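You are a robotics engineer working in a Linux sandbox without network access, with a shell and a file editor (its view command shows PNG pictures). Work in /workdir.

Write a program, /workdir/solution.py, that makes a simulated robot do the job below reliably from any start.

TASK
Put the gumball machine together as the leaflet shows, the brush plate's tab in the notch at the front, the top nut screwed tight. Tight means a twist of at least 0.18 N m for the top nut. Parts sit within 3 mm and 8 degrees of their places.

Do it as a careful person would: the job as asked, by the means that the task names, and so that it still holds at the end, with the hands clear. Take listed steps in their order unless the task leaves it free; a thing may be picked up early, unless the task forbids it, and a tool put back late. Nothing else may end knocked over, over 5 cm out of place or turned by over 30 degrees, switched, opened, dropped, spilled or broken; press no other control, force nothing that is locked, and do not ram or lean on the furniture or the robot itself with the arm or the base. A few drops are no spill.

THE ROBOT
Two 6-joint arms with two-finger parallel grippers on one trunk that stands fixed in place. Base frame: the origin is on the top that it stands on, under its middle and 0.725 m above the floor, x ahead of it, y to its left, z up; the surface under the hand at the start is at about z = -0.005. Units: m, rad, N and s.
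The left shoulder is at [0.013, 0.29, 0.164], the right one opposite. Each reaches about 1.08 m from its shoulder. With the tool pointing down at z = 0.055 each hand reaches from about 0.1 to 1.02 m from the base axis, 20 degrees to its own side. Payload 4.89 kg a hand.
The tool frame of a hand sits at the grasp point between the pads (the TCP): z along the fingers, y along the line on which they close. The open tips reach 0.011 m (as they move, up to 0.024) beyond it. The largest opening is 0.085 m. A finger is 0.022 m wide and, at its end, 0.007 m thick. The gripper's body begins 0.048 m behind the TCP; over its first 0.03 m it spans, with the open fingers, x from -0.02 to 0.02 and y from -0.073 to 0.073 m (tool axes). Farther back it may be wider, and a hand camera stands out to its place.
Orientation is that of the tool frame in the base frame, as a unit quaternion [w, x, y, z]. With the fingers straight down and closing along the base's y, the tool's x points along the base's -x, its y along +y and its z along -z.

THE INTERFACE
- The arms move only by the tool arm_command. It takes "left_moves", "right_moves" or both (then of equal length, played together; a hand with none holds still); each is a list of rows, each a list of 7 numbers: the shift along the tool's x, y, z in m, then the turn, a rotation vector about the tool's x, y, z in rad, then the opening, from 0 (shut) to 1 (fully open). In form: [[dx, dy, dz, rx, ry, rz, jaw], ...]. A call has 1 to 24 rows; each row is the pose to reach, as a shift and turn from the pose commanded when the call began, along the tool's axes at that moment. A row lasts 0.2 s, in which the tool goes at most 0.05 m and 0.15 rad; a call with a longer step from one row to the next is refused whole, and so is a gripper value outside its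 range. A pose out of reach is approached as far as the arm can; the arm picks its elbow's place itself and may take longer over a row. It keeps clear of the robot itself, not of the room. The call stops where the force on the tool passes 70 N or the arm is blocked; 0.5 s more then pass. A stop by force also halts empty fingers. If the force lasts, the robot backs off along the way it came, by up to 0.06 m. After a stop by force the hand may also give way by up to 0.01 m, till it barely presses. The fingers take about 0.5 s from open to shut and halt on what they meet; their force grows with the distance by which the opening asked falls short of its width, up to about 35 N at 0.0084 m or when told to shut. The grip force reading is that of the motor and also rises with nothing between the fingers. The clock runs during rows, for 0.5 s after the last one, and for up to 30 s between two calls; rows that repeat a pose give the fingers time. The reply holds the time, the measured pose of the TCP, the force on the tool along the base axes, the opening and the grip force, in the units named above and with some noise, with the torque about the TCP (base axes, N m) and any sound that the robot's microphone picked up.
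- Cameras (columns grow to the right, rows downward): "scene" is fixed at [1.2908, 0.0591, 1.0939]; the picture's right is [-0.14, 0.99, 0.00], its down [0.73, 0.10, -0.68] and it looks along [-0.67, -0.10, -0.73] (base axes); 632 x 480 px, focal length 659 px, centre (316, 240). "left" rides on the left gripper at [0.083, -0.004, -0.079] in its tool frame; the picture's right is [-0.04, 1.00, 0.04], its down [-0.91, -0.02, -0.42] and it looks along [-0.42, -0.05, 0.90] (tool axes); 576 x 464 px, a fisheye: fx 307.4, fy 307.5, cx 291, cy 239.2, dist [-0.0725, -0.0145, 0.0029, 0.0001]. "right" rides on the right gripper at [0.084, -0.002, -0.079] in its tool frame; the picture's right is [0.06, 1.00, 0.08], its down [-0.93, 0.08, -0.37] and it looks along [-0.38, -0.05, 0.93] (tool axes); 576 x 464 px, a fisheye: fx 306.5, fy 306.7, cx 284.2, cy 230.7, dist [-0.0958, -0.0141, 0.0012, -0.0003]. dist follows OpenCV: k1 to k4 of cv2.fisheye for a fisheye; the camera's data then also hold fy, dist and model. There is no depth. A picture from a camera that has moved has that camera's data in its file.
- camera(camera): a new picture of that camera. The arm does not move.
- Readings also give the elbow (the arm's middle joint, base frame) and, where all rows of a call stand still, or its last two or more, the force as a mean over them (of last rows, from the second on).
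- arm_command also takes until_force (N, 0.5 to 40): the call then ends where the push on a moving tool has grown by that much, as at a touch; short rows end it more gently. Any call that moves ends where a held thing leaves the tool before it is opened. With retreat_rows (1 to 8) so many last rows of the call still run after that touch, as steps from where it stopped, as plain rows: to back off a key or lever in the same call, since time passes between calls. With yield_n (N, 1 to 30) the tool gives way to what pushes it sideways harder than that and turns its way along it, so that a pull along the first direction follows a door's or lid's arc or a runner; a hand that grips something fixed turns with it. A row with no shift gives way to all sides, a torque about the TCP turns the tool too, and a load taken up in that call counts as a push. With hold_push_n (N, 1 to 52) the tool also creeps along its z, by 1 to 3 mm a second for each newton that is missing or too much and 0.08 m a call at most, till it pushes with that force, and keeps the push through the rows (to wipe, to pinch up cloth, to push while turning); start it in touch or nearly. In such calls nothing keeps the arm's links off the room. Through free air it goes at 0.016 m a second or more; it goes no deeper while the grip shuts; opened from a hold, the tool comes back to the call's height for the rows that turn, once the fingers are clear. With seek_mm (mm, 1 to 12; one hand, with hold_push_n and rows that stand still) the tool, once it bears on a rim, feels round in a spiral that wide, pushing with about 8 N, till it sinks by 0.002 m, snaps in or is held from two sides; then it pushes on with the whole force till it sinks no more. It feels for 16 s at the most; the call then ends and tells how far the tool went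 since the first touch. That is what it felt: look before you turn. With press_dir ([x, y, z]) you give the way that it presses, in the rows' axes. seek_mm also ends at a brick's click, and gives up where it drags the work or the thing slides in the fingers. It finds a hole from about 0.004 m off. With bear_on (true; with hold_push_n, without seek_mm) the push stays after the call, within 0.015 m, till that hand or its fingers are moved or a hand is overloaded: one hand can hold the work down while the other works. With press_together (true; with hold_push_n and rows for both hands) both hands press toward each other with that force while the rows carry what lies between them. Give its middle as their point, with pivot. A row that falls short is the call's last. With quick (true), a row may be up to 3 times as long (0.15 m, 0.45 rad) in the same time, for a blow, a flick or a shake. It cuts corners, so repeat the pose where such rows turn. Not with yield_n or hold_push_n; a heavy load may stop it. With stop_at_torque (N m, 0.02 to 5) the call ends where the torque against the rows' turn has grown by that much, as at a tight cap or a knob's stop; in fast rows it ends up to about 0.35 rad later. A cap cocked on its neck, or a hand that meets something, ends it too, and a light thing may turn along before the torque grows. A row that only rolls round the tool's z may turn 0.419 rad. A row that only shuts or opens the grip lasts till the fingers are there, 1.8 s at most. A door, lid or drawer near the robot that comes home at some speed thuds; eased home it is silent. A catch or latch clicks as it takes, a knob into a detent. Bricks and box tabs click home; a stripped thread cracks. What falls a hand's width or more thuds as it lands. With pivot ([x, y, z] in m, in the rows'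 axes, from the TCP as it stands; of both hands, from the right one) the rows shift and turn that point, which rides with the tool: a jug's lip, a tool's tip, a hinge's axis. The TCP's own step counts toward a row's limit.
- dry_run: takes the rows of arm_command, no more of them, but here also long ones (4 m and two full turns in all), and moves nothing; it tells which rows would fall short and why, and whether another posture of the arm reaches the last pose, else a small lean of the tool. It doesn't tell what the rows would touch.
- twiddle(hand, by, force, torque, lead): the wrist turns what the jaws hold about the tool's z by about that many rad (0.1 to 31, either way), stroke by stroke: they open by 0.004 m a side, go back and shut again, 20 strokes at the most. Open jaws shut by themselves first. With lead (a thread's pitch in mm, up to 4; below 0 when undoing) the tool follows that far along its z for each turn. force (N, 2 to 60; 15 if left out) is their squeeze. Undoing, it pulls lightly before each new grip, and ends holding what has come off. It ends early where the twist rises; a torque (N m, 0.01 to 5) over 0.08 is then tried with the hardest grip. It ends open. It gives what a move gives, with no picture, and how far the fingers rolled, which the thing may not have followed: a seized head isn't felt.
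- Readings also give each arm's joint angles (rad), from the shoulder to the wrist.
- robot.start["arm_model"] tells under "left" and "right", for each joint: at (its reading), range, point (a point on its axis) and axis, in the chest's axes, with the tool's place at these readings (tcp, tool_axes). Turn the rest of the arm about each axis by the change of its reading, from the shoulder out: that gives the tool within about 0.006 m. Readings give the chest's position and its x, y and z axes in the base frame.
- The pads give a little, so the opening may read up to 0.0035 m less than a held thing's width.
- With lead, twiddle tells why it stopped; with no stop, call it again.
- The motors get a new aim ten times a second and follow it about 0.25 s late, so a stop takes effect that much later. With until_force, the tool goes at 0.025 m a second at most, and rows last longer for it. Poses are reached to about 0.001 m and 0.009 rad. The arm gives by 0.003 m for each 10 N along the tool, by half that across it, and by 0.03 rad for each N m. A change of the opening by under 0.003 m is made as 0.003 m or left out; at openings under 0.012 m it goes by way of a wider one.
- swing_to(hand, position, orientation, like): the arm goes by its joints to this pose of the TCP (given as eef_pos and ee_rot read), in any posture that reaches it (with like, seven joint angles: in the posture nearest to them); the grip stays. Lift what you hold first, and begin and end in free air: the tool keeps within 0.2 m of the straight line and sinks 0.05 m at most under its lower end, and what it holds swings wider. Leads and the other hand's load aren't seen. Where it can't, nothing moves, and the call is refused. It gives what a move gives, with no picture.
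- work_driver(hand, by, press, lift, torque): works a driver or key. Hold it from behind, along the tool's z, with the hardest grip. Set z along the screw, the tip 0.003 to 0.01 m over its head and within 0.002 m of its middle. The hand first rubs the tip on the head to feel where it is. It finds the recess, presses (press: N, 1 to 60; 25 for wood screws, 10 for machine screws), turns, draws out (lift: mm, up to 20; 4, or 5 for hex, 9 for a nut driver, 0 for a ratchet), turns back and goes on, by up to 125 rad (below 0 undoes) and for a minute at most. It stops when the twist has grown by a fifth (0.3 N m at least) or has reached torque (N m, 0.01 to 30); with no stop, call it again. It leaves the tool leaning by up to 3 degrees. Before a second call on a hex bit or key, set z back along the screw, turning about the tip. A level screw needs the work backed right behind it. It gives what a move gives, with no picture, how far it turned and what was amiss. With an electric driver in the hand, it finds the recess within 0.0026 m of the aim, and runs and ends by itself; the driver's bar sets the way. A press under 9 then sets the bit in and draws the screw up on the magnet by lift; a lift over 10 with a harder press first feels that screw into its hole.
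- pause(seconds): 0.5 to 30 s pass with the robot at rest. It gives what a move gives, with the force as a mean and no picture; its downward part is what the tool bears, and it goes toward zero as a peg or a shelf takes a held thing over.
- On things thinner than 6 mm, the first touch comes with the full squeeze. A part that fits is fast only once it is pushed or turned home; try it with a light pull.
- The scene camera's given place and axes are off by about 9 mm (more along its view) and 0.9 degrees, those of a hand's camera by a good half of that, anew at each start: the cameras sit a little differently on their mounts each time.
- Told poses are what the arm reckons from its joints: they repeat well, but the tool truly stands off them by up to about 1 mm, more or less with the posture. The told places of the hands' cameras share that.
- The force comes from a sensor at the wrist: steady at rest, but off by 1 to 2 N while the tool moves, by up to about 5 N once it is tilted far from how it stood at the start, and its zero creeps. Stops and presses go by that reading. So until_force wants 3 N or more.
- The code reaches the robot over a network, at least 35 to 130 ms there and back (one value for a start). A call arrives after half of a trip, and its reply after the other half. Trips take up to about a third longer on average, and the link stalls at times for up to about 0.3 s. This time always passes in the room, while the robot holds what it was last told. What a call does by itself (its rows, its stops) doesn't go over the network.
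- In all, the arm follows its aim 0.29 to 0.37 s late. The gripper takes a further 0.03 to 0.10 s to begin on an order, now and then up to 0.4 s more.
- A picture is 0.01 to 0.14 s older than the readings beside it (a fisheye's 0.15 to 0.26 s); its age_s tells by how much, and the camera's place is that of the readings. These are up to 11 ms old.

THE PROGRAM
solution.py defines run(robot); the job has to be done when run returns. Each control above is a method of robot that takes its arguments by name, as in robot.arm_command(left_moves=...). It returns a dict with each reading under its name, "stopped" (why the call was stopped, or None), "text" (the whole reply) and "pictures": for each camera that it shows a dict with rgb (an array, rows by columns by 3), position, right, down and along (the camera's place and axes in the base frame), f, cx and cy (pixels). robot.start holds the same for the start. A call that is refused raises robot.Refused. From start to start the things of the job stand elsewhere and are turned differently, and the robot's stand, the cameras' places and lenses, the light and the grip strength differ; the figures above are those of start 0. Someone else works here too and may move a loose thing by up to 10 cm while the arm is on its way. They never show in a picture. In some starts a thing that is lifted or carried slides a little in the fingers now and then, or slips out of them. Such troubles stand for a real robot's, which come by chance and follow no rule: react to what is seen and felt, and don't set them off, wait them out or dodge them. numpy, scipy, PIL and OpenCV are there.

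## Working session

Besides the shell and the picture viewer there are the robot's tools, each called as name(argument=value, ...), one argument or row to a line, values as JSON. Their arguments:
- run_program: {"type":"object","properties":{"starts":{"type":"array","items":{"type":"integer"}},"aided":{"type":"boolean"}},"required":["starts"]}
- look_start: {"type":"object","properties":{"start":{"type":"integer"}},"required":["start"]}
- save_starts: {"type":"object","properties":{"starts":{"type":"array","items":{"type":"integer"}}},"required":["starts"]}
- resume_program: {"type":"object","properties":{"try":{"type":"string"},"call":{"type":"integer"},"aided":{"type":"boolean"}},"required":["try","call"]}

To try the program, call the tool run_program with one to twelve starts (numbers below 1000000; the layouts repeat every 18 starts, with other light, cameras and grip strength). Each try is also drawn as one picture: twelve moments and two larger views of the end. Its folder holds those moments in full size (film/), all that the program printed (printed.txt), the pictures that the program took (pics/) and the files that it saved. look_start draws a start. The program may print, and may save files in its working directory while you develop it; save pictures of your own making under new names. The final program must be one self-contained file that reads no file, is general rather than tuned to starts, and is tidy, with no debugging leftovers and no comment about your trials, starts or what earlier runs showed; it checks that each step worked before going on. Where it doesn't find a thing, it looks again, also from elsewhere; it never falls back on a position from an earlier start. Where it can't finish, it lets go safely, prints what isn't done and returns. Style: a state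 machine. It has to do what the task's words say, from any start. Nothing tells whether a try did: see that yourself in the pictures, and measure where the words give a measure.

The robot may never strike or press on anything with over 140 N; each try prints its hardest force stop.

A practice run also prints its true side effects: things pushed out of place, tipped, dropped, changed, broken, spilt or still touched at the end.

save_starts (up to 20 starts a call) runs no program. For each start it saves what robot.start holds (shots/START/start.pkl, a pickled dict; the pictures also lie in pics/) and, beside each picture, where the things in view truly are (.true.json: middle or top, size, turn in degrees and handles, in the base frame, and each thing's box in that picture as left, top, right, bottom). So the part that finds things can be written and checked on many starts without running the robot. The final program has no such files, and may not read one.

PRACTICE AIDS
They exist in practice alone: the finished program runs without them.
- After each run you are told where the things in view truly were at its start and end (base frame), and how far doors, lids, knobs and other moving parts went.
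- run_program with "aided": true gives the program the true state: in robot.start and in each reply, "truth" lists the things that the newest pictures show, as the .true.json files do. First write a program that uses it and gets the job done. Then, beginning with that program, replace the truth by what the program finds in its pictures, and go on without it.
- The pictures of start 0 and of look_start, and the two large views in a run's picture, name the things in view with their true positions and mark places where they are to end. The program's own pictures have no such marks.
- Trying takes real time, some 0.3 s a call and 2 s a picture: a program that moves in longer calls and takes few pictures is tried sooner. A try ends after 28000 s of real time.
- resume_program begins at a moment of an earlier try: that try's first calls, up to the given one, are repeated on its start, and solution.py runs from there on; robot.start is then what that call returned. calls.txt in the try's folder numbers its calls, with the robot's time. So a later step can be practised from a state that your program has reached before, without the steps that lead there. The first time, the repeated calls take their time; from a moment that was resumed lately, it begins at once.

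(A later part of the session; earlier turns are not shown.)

```bash
cd /workdir && ls && wc -l src/*.py dev/*.py && cat src/a_head.py src/b_plan.py
```

```text
dev
pics
runs
shots
solution.py
src
start0
  102 src/a_head.py
  270 src/b_plan.py
  112 src/c_hand.py
  286 src/d_view.py
  255 src/e_parts.py
  149 src/f_find.py
  203 src/g_bench.py
   76 src/h_grips.py
   17 dev/cam0.py
   18 dev/dims.py
   62 dev/harness.py
   43 dev/mini.py
   15 dev/mktruth.py
   11 dev/mont.py
   67 dev/off.py
    5 dev/probe_around.py
    9 dev/t_find.py
   13 dev/t_plan.py
 1713 total
"""Put the gumball machine together: wheel, brush plate, sleeve, gasket, globe, lid, top nut.

The job is a state machine (class Job, at the end of the file). Below it lie, in this order:
geometry, arm kinematics and path planning, the hands, pictures, the parts' outlines and
their fit to pictures, and the search for things on the table. Units are m, rad, N and s.
"""
import contextlib
import copy
import itertools
from dataclasses import dataclass, field, replace
from enum import Enum, auto
from functools import cached_property

import cv2
import numpy as np
from scipy import ndimage, optimize
from scipy.spatial.transform import Rotation


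class Trouble(Exception):
    """A step did not work; the state machine decides how to go on."""


# ---------------------------------------------------------------------------------------------
# Geometry
# ---------------------------------------------------------------------------------------------

MM = 0.001
DEG = np.pi / 180
UP = np.array([0.0, 0.0, 1.0])
QUARTER_TURN = np.array([[0, 1], [-1, 0]])


def frame(position=(0, 0, 0), axes=np.eye(3)):
    """A 4 x 4 pose."""
    pose = np.eye(4)
    pose[:3, :3], pose[:3, 3] = axes, position
    return pose


def rotation(vector):
    return cv2.Rodrigues(np.asarray(vector, float))[0]


def rotation_vector(axes):
    return Rotation.from_matrix(axes).as_rotvec()


def inverse(pose):
    return frame(-pose[:3, :3].T @ pose[:3, 3], pose[:3, :3].T)


def apply(pose, points):
    return np.asarray(points) @ pose[:3, :3].T + pose[:3, 3]


def shifted(pose, shift):
    return frame(shift) @ pose


def turned(pose, vector, about):
    """The pose turned by a rotation vector about a point, both in the base frame."""
    axes = rotation(vector)
    return frame(about - axes @ about, axes) @ pose


def upright(position, yaw=0.0):
    return frame(position, rotation(yaw * UP))


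def yaw_of(pose):
    return np.arctan2(pose[1, 0], pose[0, 0])


def tilt_of(pose):
    return np.arccos(np.clip(pose[2, 2], -1, 1))


def heading(angle):
    """Level unit vectors with these azimuths."""
    return np.stack([np.cos(angle), np.sin(angle), np.zeros_like(angle, float)], -1)


def azimuth(vector):
    return np.arctan2(vector[..., 1], vector[..., 0])


def wrap(angle):
    return (angle + np.pi) % (2 * np.pi) - np.pi


def length(vectors):
    return np.linalg.norm(vectors, axis=-1)


def unit(vectors):
    return vectors / (length(vectors)[..., None] + 1e-12)


def all_round(count):
    return np.arange(count) * 2 * np.pi / count


# ---------------------------------------------------------------------------------------------
# Arm kinematics and path planning
#
# A "stance" is (swing, reach, height, turn, lean): the azimuth of the arm's plane, the place of
# the wrist in that plane, the azimuth (from that plane) toward which the hand's back leans, and
# that lean. With a positive lean the hand's camera comes to stand over the finger tips.
# ---------------------------------------------------------------------------------------------

UPPER_ARM, FOREARM, WRIST_SIDE, WRIST_OUT, WRIST_TO_TCP = 0.425, 0.392, 0.134, 0.1, 0.242
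SWING, REACH, HEIGHT, TURN, LEAN = range(5)
STANCE_METRES = np.array([0.6, 1.0, 1.0, 0.22, 0.26])
MAX_OPENING = 0.085
PAD_HALF_WIDTH, PAD_TIP = 0.011, 0.0235

# Balls that cover an arm: share of the upper arm, of the forearm, offset sideways and along
# the second wrist axis, radius.
ARM_BALLS = np.array(
    [(0, 0, side, 0, 0.063) for side in (0.0, 0.06, 0.1, 0.13, 0.158)]
    + [(along, 0, 0.138, 0, 0.058) for along in np.linspace(0.12, 0.88, 8)]
    + [(1, 0, side, 0, 0.068) for side in (0.155, 0.11, 0.06, 0.02)]
    + [(1, along, 0.007, 0, 0.05) for along in np.linspace(0.14, 0.88, 8)]
    + [(1, 1, side, 0, 0.05) for side in (-0.015, 0.03, 0.08)]
    + [(1, 1, WRIST_SIDE, out, 0.05) for out in (-0.02, 0.015, 0.055)])
SHOULDER_BALLS, UPPER_BALLS, FOREARM_BALLS = 5, 13, 22

# Balls (x, y, z, radius) that cover the mast between the arms.
MAST_BALLS = np.array(
    [(0, 0, 0.03, 0.06), (0.04, 0, 0.08, 0.04), (-0.05, 0, 0.09, 0.04), (-0.09, 0, 0.09, 0.04)]
    + [(-0.01 - 0.165 * up, 0, 0.09 + 0.69 * up, 0.035) for up in np.linspace(0, 1, 20)]
    + [(-0.13, y, 0.85, 0.07) for y in (-0.05, 0.05)])


def tool_axes(yaw, lean):
    """Tool axes (columns) of a hand whose back leans toward the azimuth yaw."""
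    yaw, lean = np.broadcast_arrays(yaw, lean)
    back, cos, sin = heading(yaw), np.cos(lean)[..., None], np.sin(lean)[..., None]
    return np.stack([sin * UP - cos * back, heading(yaw + np.pi / 2), -sin * back - cos * UP], -1)


def pad_tip(opening):
    """How far the finger tips reach beyond the TCP; they swing on links of 57 mm."""
    return PAD_TIP - 0.057 + np.sqrt(0.057 ** 2 - (opening / 2 - 0.0052) ** 2)


def finger_solids(opening):
    """Corners (tool frame) of convex bodies that cover what a hand's camera sees of the hand."""
    half, tip = opening / 2, pad_tip(opening) + 0.0005
    pad = 0.0115, [(half, tip), (half + 0.008, tip), (half + 0.014, tip - 0.005),
                   (half + 0.014, tip - 0.04), (half, tip - 0.04)]
    inner_link = 0.02, [(half + 0.003, tip - 0.038), (half + 0.016, tip - 0.038), (0.025, -0.065), (0.003, -0.06)]
    outer_link = 0.012, [(half + 0.01, tip - 0.041), (half + 0.032, tip - 0.044), (0.064 + half / 4, -0.066),
                         (0.02, -0.08)]
    palm = 0.016, [(0, -0.047), (0.03, -0.047), (0.06, -0.08), (0, -0.08)]
    return [np.array([(x, side * y, z) for x in (-depth, depth) for y, z in corners])
            for depth, corners in (pad, inner_link, outer_link, palm) for side in (1, -1)]


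def hand_balls(opening, camera):
    """Balls (x, y, z, radius) in the tool frame that cover a hand; the pads come last."""
    half = opening / 2
    balls = [(0, 0, z, 0.05) for z in (-0.262, -0.23, -0.195, -0.16)]
    balls += [(0, 0, -0.122, 0.045), (0, 0, -0.072, 0.03), (-0.044, 0, -0.098, 0.028),
              (camera[0], camera[1], camera[2] - 0.022, 0.026)]
    for y, z, radius in ((0.05, -0.08, 0.026), (0.05, -0.055, 0.026), (half + 0.018, -0.03, 0.023),
                         (half + 0.006, -0.008, 0.015), (half + 0.005, 0.011, 0.016)):
        balls += [(0, y, z, radius), (0, -y, z, radius)]
    return np.array(balls)


class Kinematics:
    """One arm; the left one is the mirror image of the right one."""

    def __init__(self, side, start):
        model = start["arm_model"][side]
        self.mirror = 1 if side == "right" else -1
        self.shoulder = np.add(model["point"][0], start["chest position"])
        self.limits = np.delete(model["range"], 2, 0) + [0.07, -0.07]

    def stance(self, tcp, yaw, lean, backward=False):
        """Stances that put the TCP at these places; all arguments broadcast."""
        wrist = tcp - WRIST_TO_TCP * tool_axes(yaw, lean)[..., 2]
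        out = (wrist - self.shoulder)[..., :2]
        reach = np.sqrt(np.maximum(length(out) ** 2 - WRIST_SIDE ** 2, 0)) * (-1 if backward else 1)
        swing = wrap(azimuth(out) - self.mirror * np.arctan2(WRIST_SIDE, reach))
        return np.stack(np.broadcast_arrays(swing, reach, wrist[..., 2], wrap(yaw - swing), lean), -1)

    def stance_of(self, pose, backward=False):
        lean = np.arctan2(pose[2, 0], -pose[2, 2])
        return self.stance(pose[:3, 3], azimuth(pose[:3, 1]) - np.pi / 2, lean, backward)

    def tool(self, stances):
        """TCP and tool axes."""
        swing, reach, height, turn, lean = np.moveaxis(stances, -1, 0)
        axes = tool_axes(swing + turn, lean)
        wrist = (self.shoulder * [1, 1, 0] + reach[..., None] * heading(swing) + height[..., None] * UP
                 + self.mirror * WRIST_SIDE * heading(swing + np.pi / 2))
        return wrist + WRIST_TO_TCP * axes[..., 2], axes

    def pose(self, stance):
        return frame(*self.tool(stance))

    def joints(self, stances):
        """Joint angles of stances (N x 5), and which of them the arm reaches with ease."""
        swing, reach, height, turn, lean = stances.T
        axes = tool_axes(self.mirror * turn, lean)
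        pitch = np.arctan2(-axes[:, 0, 2], -axes[:, 2, 2])
        outward = np.stack([np.cos(pitch), 0 * pitch, -np.sin(pitch)], -1)
        ahead = reach - WRIST_OUT * outward[:, 0]
        above = height - WRIST_OUT * outward[:, 2] - self.shoulder[2]
        bend = (ahead ** 2 + above ** 2 - UPPER_ARM ** 2 - FOREARM ** 2) / (2 * UPPER_ARM * FOREARM)
        elbow = np.arccos(np.clip(bend, -1, 1))
        lift = np.arctan2(ahead, above) - np.arctan2(FOREARM * np.sin(elbow),
                                                     UPPER_ARM + FOREARM * np.cos(elbow))
        roll = np.arctan2(np.sum(outward * axes[..., 1], -1), -np.sum(outward * axes[..., 0], -1))
        joints = np.stack([self.mirror * swing, lift, elbow, lift + elbow - pitch,
                           np.arccos(axes[:, 1, 2]), roll], -1)
        inside = np.all((joints > self.limits[:, 0]) & (joints < self.limits[:, 1]), -1)
        return joints, inside & (elbow > 0.3) & (np.abs(reach) > 0.07) & (joints[:, 4] < 2.46)

    def balls(self, stances, in_tool):
        """Centres (N x B x 3) and radii of the balls that cover the arm and ride on its tool."""
        joints, _ = self.joints(stances)
        ahead = heading(stances[:, SWING])

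        def in_plane(angle):
            return np.sin(angle)[:, None] * ahead + np.cos(angle)[:, None] * UP

        forearm = joints[:, 1] + joints[:, 2]
        links = np.stack([UPPER_ARM * in_plane(joints[:, 1]), FOREARM * in_plane(forearm),
                          self.mirror * heading(stances[:, SWING] + np.pi / 2),
                          in_plane(forearm - joints[:, 3] + np.pi / 2)], 1)
        tcp, axes = self.tool(stances)
        centres = np.concatenate([self.shoulder + ARM_BALLS[:, :4] @ links,
                                  tcp[:, None] + in_tool[:, :3] @ axes.transpose(0, 2, 1)], 1)
        return centres, np.concatenate([ARM_BALLS[:, 4], in_tool[:, 3]])


def ball_gaps(centres, others, radii):
    """Distance of each centre (N x B x 3) from the nearest of other balls (M x 3 or N x M x 3)."""
    squares = (np.sum(centres ** 2, -1)[..., None] + np.sum(others ** 2, -1)[..., None, :]
               - 2 * centres @ np.swapaxes(others, -1, -2))
    return np.min(np.sqrt(np.maximum(squares, 0)) - radii, -1)


class Space:
    """The free room of one arm, with paths through it.

    posts are upright cylinders (x, y, radius, top, whether the gripper is meant to come close); solids are convex, each given by its planes
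    (outward normal, offset); balls cover the rest of the robot; load covers what the hand holds.
    """

    CLUTTER_HEIGHT = 0.045

    def __init__(self, arm, hand, load, table, posts, solids, balls):
        self.arm, self.table, self.solids = arm, table, solids
        self.in_tool = np.concatenate([hand, load])
        self.posts = posts
        self.balls = np.concatenate([balls, MAST_BALLS])
        self.load_from = len(ARM_BALLS) + len(hand)
        self.random = np.random.default_rng(0)

    def clearance(self, stances):
        """Least gap between the arm and anything else; -1 for a stance out of reach."""
        shape, stances = np.shape(stances)[:-1], np.reshape(stances, (-1, 5))
        result = np.full(len(stances), -1.0)
        reached = np.flatnonzero(self.arm.joints(stances)[1])
        for first in range(0, len(reached), 200):
            batch = reached[first:first + 200]
            result[batch] = self.gaps(stances[batch]).min(1)
        return result.reshape(shape)

    def gaps(self, stances):
        centres, radii = self.arm.balls(stances, self.in_tool)
        gaps = ball_gaps(centres, self.balls[:, :3], self.balls[:, 3])

        def limit(balls, distance):
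            gaps[:, balls] = np.minimum(gaps[:, balls], distance)

        for x, y, radius, top, close in self.posts:
            balls = slice(len(ARM_BALLS) + 4 if close else None)
            aside, above = length(centres[:, balls, :2] - (x, y)) - radius, centres[:, balls, 2] - top
            limit(balls, np.hypot(np.maximum(aside, 0), np.maximum(above, 0)))
        for planes in self.solids:
            limit(slice(None), np.max(centres @ planes[:, :3].T - planes[:, 3], -1))
        links, hand = slice(SHOULDER_BALLS, len(ARM_BALLS)), slice(len(ARM_BALLS), self.load_from - 4)
        limit(links, centres[:, links, 2] - self.table - self.CLUTTER_HEIGHT)
        limit(hand, centres[:, hand, 2] - self.table + 0.04)
        limit(slice(self.load_from, None), centres[:, self.load_from:, 2] - self.table)
        wrist, gripper = slice(FOREARM_BALLS, None), slice(len(ARM_BALLS) + 4, None)
        foot = self.arm.shoulder - np.outer([0.06, 0.13], UP)
        limit(wrist, ball_gaps(centres[:, wrist], foot, np.array([0.075, 0.1])))
        limit(wrist, ball_gaps(centres[:, wrist], centres[:, :UPPER_BALLS], radii[:UPPER_BALLS]))
        forearm = slice(UPPER_BALLS, FOREARM_BALLS + 3)
        limit(gripper, ball_gaps(centres[:, gripper], centres[:, forearm], radii[forearm]))
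        gaps -= radii
        gaps[:, :SHOULDER_BALLS + 2] *= 4       # the shoulder moves on a fixed circle: it needs less room
        return gaps

    @staticmethod
    def line(start, goal, step=0.012):
        count = int(length((goal - start) * STANCE_METRES) / step) + 2
        return np.linspace(start, goal, count)

    def path(self, start, goal):
        """Stances from start to goal with as wide a berth as can be had, or None."""
        ends = np.array([start, goal])
        room = self.clearance(ends)
        if room[1] < 0:
            return None
        room[0] = self.gaps(ends[:1]).min()

        def checker(berth):
            def free(first, second):
                stances = self.line(first, second)
                apart = length((stances[:, None] - ends) * STANCE_METRES)
                needed = np.minimum(berth, np.min(room - 0.003 + 0.25 * np.maximum(apart - 0.05, 0), 1))
                return np.all((self.clearance(stances) >= needed) | (apart[:, 0] < 0.02))
            return free

        for berth, search in ((0.04, self.arch), (0.025, self.arch), (0.025, self.tree),
                              (0.012, self.arch), (0.012, self.tree), (0.002, self.tree)):
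            free = checker(berth)
            path = search(start, goal, free)
            if path:
                return self.shortened(path, free)
        return None

    @staticmethod
    def arch(start, goal, free):
        """Up, across and down, as low as will do."""
        for rise in (0.0, 0.05, 0.1, 0.16, 0.22):
            first, last = start.copy(), goal.copy()
            first[HEIGHT] = last[HEIGHT] = max(start[HEIGHT], goal[HEIGHT]) + rise
            if free(first, last) and free(start, first) and free(last, goal):
                return [start, first, last, goal]
        return None

    def tree(self, start, goal, free):
        """Two random trees, grown from both ends till they meet."""
        low, high = np.minimum(start, goal), np.maximum(start, goal)
        low[:LEAN] = np.minimum(low[:LEAN], [low[SWING] - 0.7, 0.15, 0.3, -2.9])
        high[:LEAN] = np.maximum(high[:LEAN], [high[SWING] + 0.7, 0.75, 0.72, 2.9])
        trees = [[[start]], [[goal]]]
        for attempt in range(500):
            target = self.random.uniform(low, high)
            tips = {}
            for which in (attempt % 2, 1 - attempt % 2):
                branches = trees[which]
                apart = length((np.array([branch[-1] for branch in branches]) - target) * STANCE_METRES)
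                branch = branches[np.argmin(apart)]
                for stance in self.line(branch[-1], target, 0.08)[1:]:
                    if not free(branch[-1], stance):
                        break
                    branch = branch + [stance]
                    branches.append(branch)
                tips[which], target = branch, branch[-1]
            if np.allclose(tips[0][-1], tips[1][-1]):
                return tips[0] + tips[1][-2::-1]
        return None

    @staticmethod
    def shortened(path, free):
        kept, here = [path[0]], 0
        while here < len(path) - 1:
            here = next(there for there in range(len(path) - 1, here, -1)
                        if there == here + 1 or free(path[here], path[there]))
            kept.append(path[here])
        return kept
```

```bash
cd /workdir && cat src/c_hand.py src/d_view.py
```

```text
# ---------------------------------------------------------------------------------------------
# The hands
# ---------------------------------------------------------------------------------------------

class Link:
    """The way to the robot; it keeps the newest readings."""

    def __init__(self, robot):
        self.robot, self.readings = robot, robot.start

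    def call(self, control, **arguments):
        try:
            reply = getattr(self.robot, control)(**arguments)
        except self.robot.Refused as refusal:
            raise Trouble(f"{control} was refused: {refusal}") from refusal
        if "left_eef_pos" in reply:
            self.readings = reply
        return reply


class Hand:
    """One arm with its gripper and camera."""

    ROWS_PER_CALL = 24

    def __init__(self, link, side):
        self.link, self.side = link, side
        self.arm = Kinematics(side, link.readings)
        self.opening = MAX_OPENING
        self.mount = inverse(self.pose()) @ told_pose(link.readings["pictures"][side])
        self.lens = Lens(link.readings["pictures"][side])

    def read(self, name):
        return np.array(self.link.readings[f"{self.side}_{name}"], float)

    def pose(self):
        return frame(self.read("eef_pos"), Rotation.from_quat(np.roll(self.read("ee_rot"), -1)).as_matrix())

    def joints(self):
        return np.delete(self.read("joint angles"), 2)

    def stance(self):
        return min((self.arm.stance_of(self.pose(), backward) for backward in (False, True)),
                   key=lambda stance: abs(wrap(self.arm.mirror * stance[SWING] - self.joints()[0])))

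    def shape(self, opening=None):
        return hand_balls(self.read("width") if opening is None else opening, self.mount[:3, 3])

    def balls(self, stance=None):
        """Balls (x, y, z, radius) that cover the arm with its foot."""
        stance = self.stance() if stance is None else stance
        centres, radii = self.arm.balls(stance[None], self.shape())
        foot = [(*self.arm.shoulder[:2], 0.1, 0.07), (*self.arm.shoulder[:2], 0.03, 0.09)]
        return np.concatenate([foot, np.column_stack([centres[0], radii])])

    def rows(self, poses):
        steps = [inverse(self.pose()) @ pose for pose in poses]
        return [[*map(float, step[:3, 3]), *map(float, rotation_vector(step[:3, :3])),
                 float(self.opening / MAX_OPENING)] for step in steps]

    def play(self, poses, **options):
        """Go through the poses, one to a row; the reply of the last call that was made."""
        for batch in np.array_split(np.array(poses), -(-len(poses) // self.ROWS_PER_CALL)):
            reply = self.link.call("arm_command", **{f"{self.side}_moves": self.rows(batch)}, **options)
            if reply["stopped"]:
                break
            if length(self.pose()[:3, 3] - batch[-1][:3, 3]) > 0.012 and "hold_push_n" not in options:
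                raise Trouble(f"the {self.side} arm fell short")
        return reply

    def move(self, goal, speed=0.1, rest=0, **options):
        """Go to a pose in a straight line, and rest there for so many rows."""
        start = self.pose()
        shift, turn = goal[:3, 3] - start[:3, 3], rotation_vector(goal[:3, :3] @ start[:3, :3].T)
        count = int(max(length(shift) / (0.2 * speed), length(turn) / 0.1)) + 1
        poses = [frame(start[:3, 3] + share * shift, rotation(share * turn) @ start[:3, :3])
                 for share in np.arange(1, count + 1) / count]
        return self.play(poses + [goal] * rest, **options)

    def feel(self, shift, force):
        """Move slowly by the shift; whether a push of that force ended the move early."""
        speed = max(0.012, length(shift) / 4.6)
        return bool(self.move(shifted(self.pose(), shift), speed, until_force=force)["stopped"])

    def follow(self, path, speed):
        """Go along a path of stances, slowing to a rest at each corner."""
        poses = []
        for first, second in zip(path, path[1:]):
            tcp, axes = self.arm.tool(np.linspace(first, second, 21))
            turns = rotation_vector(axes[1:] @ axes[:-1].transpose(0, 2, 1))
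            count = int(20 * max(length(np.diff(tcp, axis=0)).max() / (0.2 * speed),
                                 length(turns).max() / (0.65 * speed),
                                 abs(second[SWING] - first[SWING]) / 20 / (0.5 * speed))) + 1
            shares = np.cumsum([0.5] + [1] * (count - 1) + [0.35, 0.15, 0]) / count
            poses += [self.arm.pose(first + share * (second - first)) for share in shares]
        stopped = self.play(poses + poses[-1:])["stopped"]
        if stopped:
            raise Trouble(stopped)

    def swing_to(self, stance):
        pose = self.arm.pose(stance)
        self.link.call("swing_to", hand=self.side, position=pose[:3, 3].tolist(),
                       orientation=np.roll(Rotation.from_matrix(pose[:3, :3]).as_quat(), 1).tolist(),
                       like=np.insert(self.arm.joints(stance[None])[0][0], 2, 0).tolist())

    def grip(self, opening):
        """Ask for an opening; the opening that the fingers reach."""
        self.opening = float(np.clip(opening, 0, MAX_OPENING))
        self.play([self.pose()] * 2)
        return float(self.read("width"))


# ---------------------------------------------------------------------------------------------
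# Pictures
# ---------------------------------------------------------------------------------------------

def told_pose(picture):
    axes = np.column_stack([picture["right"], picture["down"], picture["along"]])
    return frame(picture["position"], Rotation.from_matrix(axes).as_matrix())


def sample(image, pixels, method=cv2.INTER_LINEAR):
    """The image's values at pixels (any shape x 2); zero outside of it."""
    flat = np.reshape(pixels, (-1, 2)).astype(np.float32)
    padded = np.pad(flat, ((0, -len(flat) % 512 or 512), (0, 0))).reshape(-1, 512, 2)
    values = cv2.remap(image, padded, None, method).reshape(-1, *image.shape[2:])
    return values[:len(flat)].reshape(*np.shape(pixels)[:-1], *image.shape[2:])


class Lens:
    """A hand camera's fisheye optics, the correction to the pose that is told for it, and its colours."""

    def __init__(self, picture):
        self.focal = np.array([picture["f"], picture["fy"]])
        self.centre = np.array([picture["cx"], picture["cy"]])
        self.terms = np.append(picture["dist"][::-1], 1)
        self.correction = np.eye(4)
        self.table_tone = self.table_green = None
        height, width = picture["rgb"].shape[:2]
        self.all_rays = self.rays(np.stack(np.meshgrid(np.arange(width), np.arange(height)), -1))

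    def bent(self, angle):
        angle = np.minimum(angle, 1.4)
        return angle * np.polyval(self.terms, angle ** 2)

    def pixels(self, points):
        aside = length(points[..., :2]) + 1e-12
        scale = self.bent(np.arctan2(aside, points[..., 2])) / aside
        return self.centre + self.focal * points[..., :2] * scale[..., None]

    def rays(self, pixels):
        flat = (pixels - self.centre) / self.focal
        angles = np.linspace(0, 1.4, 1000)
        angle = np.interp(length(flat), np.maximum.accumulate(self.bent(angles)), angles)[..., None]
        return np.concatenate([unit(flat) * np.sin(angle), np.cos(angle)], -1)


class View:
    """One picture, with the place that it was taken from; balls and solids cover what blocks the sight."""

    def __init__(self, picture, lens, balls=np.zeros((0, 4)), solids=()):
        self.rgb, self.lens, self.told = np.ascontiguousarray(picture["rgb"], np.uint8), lens, told_pose(picture)
        self.smooth = cv2.GaussianBlur(self.rgb.astype(np.float32), (0, 0), 0.8)
        self.balls, self.solids = balls, list(solids)
        self.clear = self.unblocked()

    @property
    def pose(self):
        return self.told @ self.lens.correction

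    @property
    def eye(self):
        return self.pose[:3, 3]

    def pixels(self, points):
        return self.lens.pixels(apply(inverse(self.pose), points))

    def rays(self, pixels):
        return self.lens.rays(np.asarray(pixels, float)) @ self.pose[:3, :3].T

    @cached_property
    def tones(self):
        """For each pixel, on a log scale: how green, how warm and how bright it is."""
        logs = np.log(cv2.GaussianBlur(self.smooth, (0, 0), 1) + 8)
        return logs @ np.float32([[-0.5, 0.5, 0.33], [1, 0, 0.34], [-0.5, -0.5, 0.33]])

    @cached_property
    def table(self):
        """Which pixels have the colour of the table."""
        green, warm, _ = np.moveaxis(self.tones - self.lens.table_tone, -1, 0)
        return np.uint8((green > -0.5 * self.lens.table_green)
                        & (np.abs(warm) < 0.04 + 0.35 * (green + self.lens.table_green)))

    @cached_property
    def paper(self):
        """How much each pixel looks like a part of a white sheet, from 0 to 1."""
        green, warm, bright = np.moveaxis(self.tones - self.lens.table_tone, -1, 0)
        white = np.clip(1 + 2 * bright, 0, 1) * np.clip(-4 * green / self.lens.table_green - 1.7, 0, 1)
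        white = cv2.morphologyEx(np.float32(white * (np.abs(warm - 0.05) < 0.11)), cv2.MORPH_OPEN, np.ones((3, 3)))
        return cv2.morphologyEx(white, cv2.MORPH_CLOSE, cv2.getStructuringElement(cv2.MORPH_ELLIPSE, (21, 21)))

    @cached_property
    def ink(self):
        return np.uint8(cv2.morphologyEx(self.tones[..., 2], cv2.MORPH_BLACKHAT, np.ones((11, 11))) * self.paper > 0.2)

    @cached_property
    def red(self):
        return np.uint8(self.smooth[..., 0] > 1.5 * self.smooth[..., 1] + 5)

    def unblocked(self):
        """Which pixels have a free sight."""
        centres = apply(inverse(self.pose), self.balls[:, :3])
        limits = np.sqrt(np.maximum(1 - (self.balls[:, 3] / length(centres)) ** 2, 0))
        clear = np.all(self.lens.all_rays[2::4, 2::4] @ unit(centres).T < limits, -1)
        clear = cv2.resize(np.uint8(clear), self.rgb.shape[1::-1]) * (self.lens.all_rays[..., 2] > np.cos(1.07))
        for corners in self.solids:
            between = np.linspace(corners[:, None], corners[None], 4).reshape(-1, 3)
            cv2.fillConvexPoly(clear, cv2.convexHull(np.int32(np.rint(self.pixels(between)))), 0)
        return clear

    def without(self, solids):
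        """The same view, but blind for what these solids cover."""
        view = copy.copy(self)
        view.solids = self.solids + list(solids)
        view.clear = view.unblocked()
        return view


def least_squares(residuals, guess, spread, tolerance, rounds=4):
    """Gauss-Newton with Cauchy weights; spread tells how far from zero each unknown may lie."""
    values = np.array(guess, float)
    for _ in range(rounds):
        errors = residuals(values)
        slopes = np.column_stack([(residuals(values + step) - errors) / 1e-6
                                  for step in 1e-6 * np.eye(len(values))])
        weighted = slopes.T / (tolerance ** 2 + errors ** 2)
        values -= np.linalg.solve(weighted @ slopes + np.diag(spread ** -2.0),
                                  weighted @ errors + values / spread ** 2)
    return values


def small_pose(values):
    return frame(values[:3], rotation(values[3:6]))


# A shade weighs red, green and blue. At an edge it falls outward; with ANY, each change counts.
# With a fourth number of 1, a thin line of that shade is meant instead of an edge.
ANY, BRIGHT, DARK = (0, 0, 0, 0), (0.4, 0.4, 0.4, 0), (-0.4, -0.4, -0.4, 0)
RED, BLUE, YELLOW, WHITE = (0.3, -0.45, 0.15, 0), (-0.3, -0.15, 0.45, 0), (0.5, 0, -0.5, 0), (0.4, 0, 0.4, 0)
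SHADOW, NOT_GREEN, DARK_LINE, PALE_LINE = (0, -1.5, 0, 0), (1, -1.8, 1, 0), (0, -1.5, 0, 1), (0, 0.5, 0.5, 1)


@dataclass
class Edges:
    """Samples of an outline: points, directions along it and out of the thing, and shades."""
    points: np.ndarray
    along: np.ndarray
    outward: np.ndarray
    shades: np.ndarray

    def __post_init__(self):
        for name, values in vars(self).items():
            setattr(self, name, np.broadcast_to(values, (len(self.points), np.shape(values)[-1])))

    def __add__(self, other):
        return Edges(*map(np.concatenate, zip(vars(self).values(), vars(other).values())))

    def __getitem__(self, chosen):
        return Edges(*(values[chosen] for values in vars(self).values()))

    def seen(self, view, pose):
        """Their pixels, and their outward normals in the picture, with the thing at that pose."""
        pixels, ahead, outside = view.pixels(apply(pose, [
            self.points, self.points + 0.1 * MM * self.along, self.points + 0.1 * MM * self.outward]))
        normals = unit(ahead - pixels) @ QUARTER_TURN
        return pixels, normals * np.sign(np.sum(normals * (outside - pixels), -1, keepdims=True))


def joined(edges):
    return sum(edges[1:], edges[0])


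def straight_edge(first, last, outward, shade, count):
    return Edges(np.linspace(first, last, count + 2)[1:-1], unit(np.subtract(last, first)), outward, shade)


def edge_strength(view, pixels, normals, shades):
    """How much the picture looks like these edges or lines at these pixels."""
    def colours(offset):
        return sample(view.smooth, pixels + offset * normals)

    change = colours(-0.75) - colours(0.75)
    if shades[..., 3].any():
        change = np.where(shades[..., 3:], colours(0) - (colours(-2) + colours(2)) / 2, change)
    weights = shades[..., :3]
    strength = np.where(weights.any(-1), np.sum(change * weights, -1), 0.7 * length(change))
    return strength * sample(view.clear, pixels, cv2.INTER_NEAREST)


def nearest_edges(view, pixels, normals, shades, reach):
    """The places of the edges within reach along the normals, and their strengths (0: none)."""
    steps = np.arange(-reach, reach + 0.1, 0.5)
    spots = pixels[:, None] + steps[:, None] * normals[:, None]
    strength = edge_strength(view, spots, normals[:, None], shades[:, None])
    before, middle, after = strength[:, :-2], strength[:, 1:-1], strength[:, 2:]
    peaks = np.where((middle >= before) & (middle > after) & (before > 0) & (after > 0), middle, 0)
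    best = np.arange(len(pixels)), np.argmax(peaks / (1 + (steps[1:-1] / reach) ** 2), 1)
    fine = 0.25 * (before - after)[best] / np.minimum((before - 2 * middle + after)[best], -1e-6)
    return spots[:, 1:-1][best] + np.clip(fine, -0.5, 0.5)[:, None] * normals, peaks[best]


def best_shift(view, pixels, normals, shades, reach):
    """The shift of a whole outline, within reach, that lays it on the most edges."""
    best, step = np.zeros(2), 1.5 if reach > 8 else 1.0
    for span in (np.arange(-reach, reach + 0.1, step), np.arange(-1, 1.1, 0.5)):
        shifts = best + np.stack(np.meshgrid(span, span), -1).reshape(-1, 2)
        strength = edge_strength(view, pixels + shifts[:, None], normals, shades)
        best = shifts[np.argmax(np.sqrt(np.clip(strength, 0, 40)).sum(1))]
    return best


def calibrate_colour(views):
    """Learn the tone in which a camera shows the table, and how much greener that is than plain things."""
    lens = views[0].lens
    tones = np.concatenate([view.tones[(lens.all_rays @ view.pose[2, :3] < -0.5) & (view.clear > 0)]
                            for view in views])
    parting = np.percentile(tones[:, 0], 90) - 0.05
    for _ in range(4):
        lens.table_tone = np.median(tones[tones[:, 0] > parting], 0)
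        plain = (tones[:, 0] < parting) & np.all(np.abs(tones - lens.table_tone) < (1, 0.15, 0.7), 1)
        lens.table_green = max(lens.table_tone[0] - np.median(np.append(tones[plain, 0], 0)), 0.06)
        parting = lens.table_tone[0] - lens.table_green / 2


def keypoints(view):
    """Rays (camera frame) and descriptors of the marks that a view shows when laid flat."""
    span = np.linspace(-1.5, 1.5, 840)
    ground = np.stack([*np.meshgrid(span, -span), np.full((len(span),) * 2, -1.0)], -1)
    ground = (ground @ view.told[:3, :3]).astype(np.float32)
    pixels = view.lens.pixels(ground)
    grey = sample(cv2.cvtColor(view.rgb, cv2.COLOR_RGB2GRAY), pixels, cv2.INTER_CUBIC)
    clear = cv2.erode(sample(view.clear, pixels, cv2.INTER_NEAREST), np.ones((15, 15)))
    marks, descriptors = cv2.SIFT_create(2500, contrastThreshold=0.03,
                                         enable_precise_upscale=True).detectAndCompute(grey, clear)
    return unit(sample(ground, np.reshape([mark.pt for mark in marks], (-1, 2)))), descriptors


def calibrate_aim(views):
    """Correct a hand camera's axes so that the rays to the same marks meet in all its views."""
    marks = [keypoints(view) for view in views]
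    matches = []
    for first, second in itertools.combinations(range(len(views)), 2):
        (rays, descriptors), (other_rays, other_descriptors) = marks[first], marks[second]
        if min(len(rays), len(other_rays)) > 1:
            matches += [(first, second, *rays[best.queryIdx], *other_rays[best.trainIdx])
                        for best, rival in cv2.BFMatcher().knnMatch(descriptors, other_descriptors, k=2)
                        if best.distance < 0.75 * rival.distance]
    matches = np.reshape(matches, (-1, 8))
    told = np.array([view.told for view in views])

    def misses(values):
        poses = (told @ small_pose(values))[matches[:, :2].astype(int)]
        rays = np.einsum("npij,npj->npi", poses[..., :3, :3], matches[:, 2:].reshape(-1, 2, 3))
        normals = np.cross((poses[:, 1, :3, 3] - poses[:, 0, :3, 3])[:, None], rays)
        return np.sum(normals[:, 0] * rays[:, 1], -1) / length(length(normals))

    values, spread = np.zeros(6), np.repeat([4 * MM, 0.5 * DEG], 3)
    matches = matches[np.abs(misses(values)) < 0.06]
    for tolerance in (0.02, 0.006, 0.002, 0.001):
        values = least_squares(misses, values, spread, tolerance)
    views[0].lens.correction = frame(axes=rotation(values[3:]))
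    return np.sum(np.abs(misses(values)) < 0.002)


def calibrate_place(views, mount, opening):
    """Correct a hand camera's place so that it shows the open fingers where they are."""
    lens, tip, side = views[0].lens, pad_tip(opening), PAD_HALF_WIDTH
    blend = View(dict(rgb=np.mean([view.rgb for view in views], 0), position=mount[:3, 3],
                      right=mount[:3, 0], down=mount[:3, 1], along=mount[:3, 2]), lens)
    edges = joined([edge for y in (opening / 2, -opening / 2) for edge in (
        straight_edge((-side, y, tip - 0.034), (-side, y, tip - 0.002), (0, -y, 0), DARK, 20),
        straight_edge((0.002 - side, y, tip), (side - 0.002, y, tip), (0, -y, 0), DARK, 12),
        straight_edge((side - 0.0006, y, tip - 0.0006), (side - 0.0006, 1.165 * y, tip - 0.0006),
                      (1, 0, 1), DARK, 8))])
    offset = np.zeros(3)
    for reach, tolerance in ((30, 3.0), (8, 1.5), (2, 0.7), (0, 0.4)):
        pixels, normals = edges.seen(blend, frame(offset))
        for finger in (edges.points[:, 1] > 0, edges.points[:, 1] < 0):
            pixels[finger] += best_shift(blend, pixels[finger], normals[finger], edges.shades[finger], reach)
        found, strength = nearest_edges(blend, pixels, normals, edges.shades, 2.5)

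        def misses(values):
            return np.sum((blend.pixels(edges.points + values) - found) * normals, -1)[strength > 0]

        offset = least_squares(misses, offset, np.full(3, 5 * MM), tolerance)
    lens.correction[:3, 3] = -offset @ mount[:3, :3]
    return np.sum(np.abs(misses(offset)) < 0.7) / len(edges.points)
```

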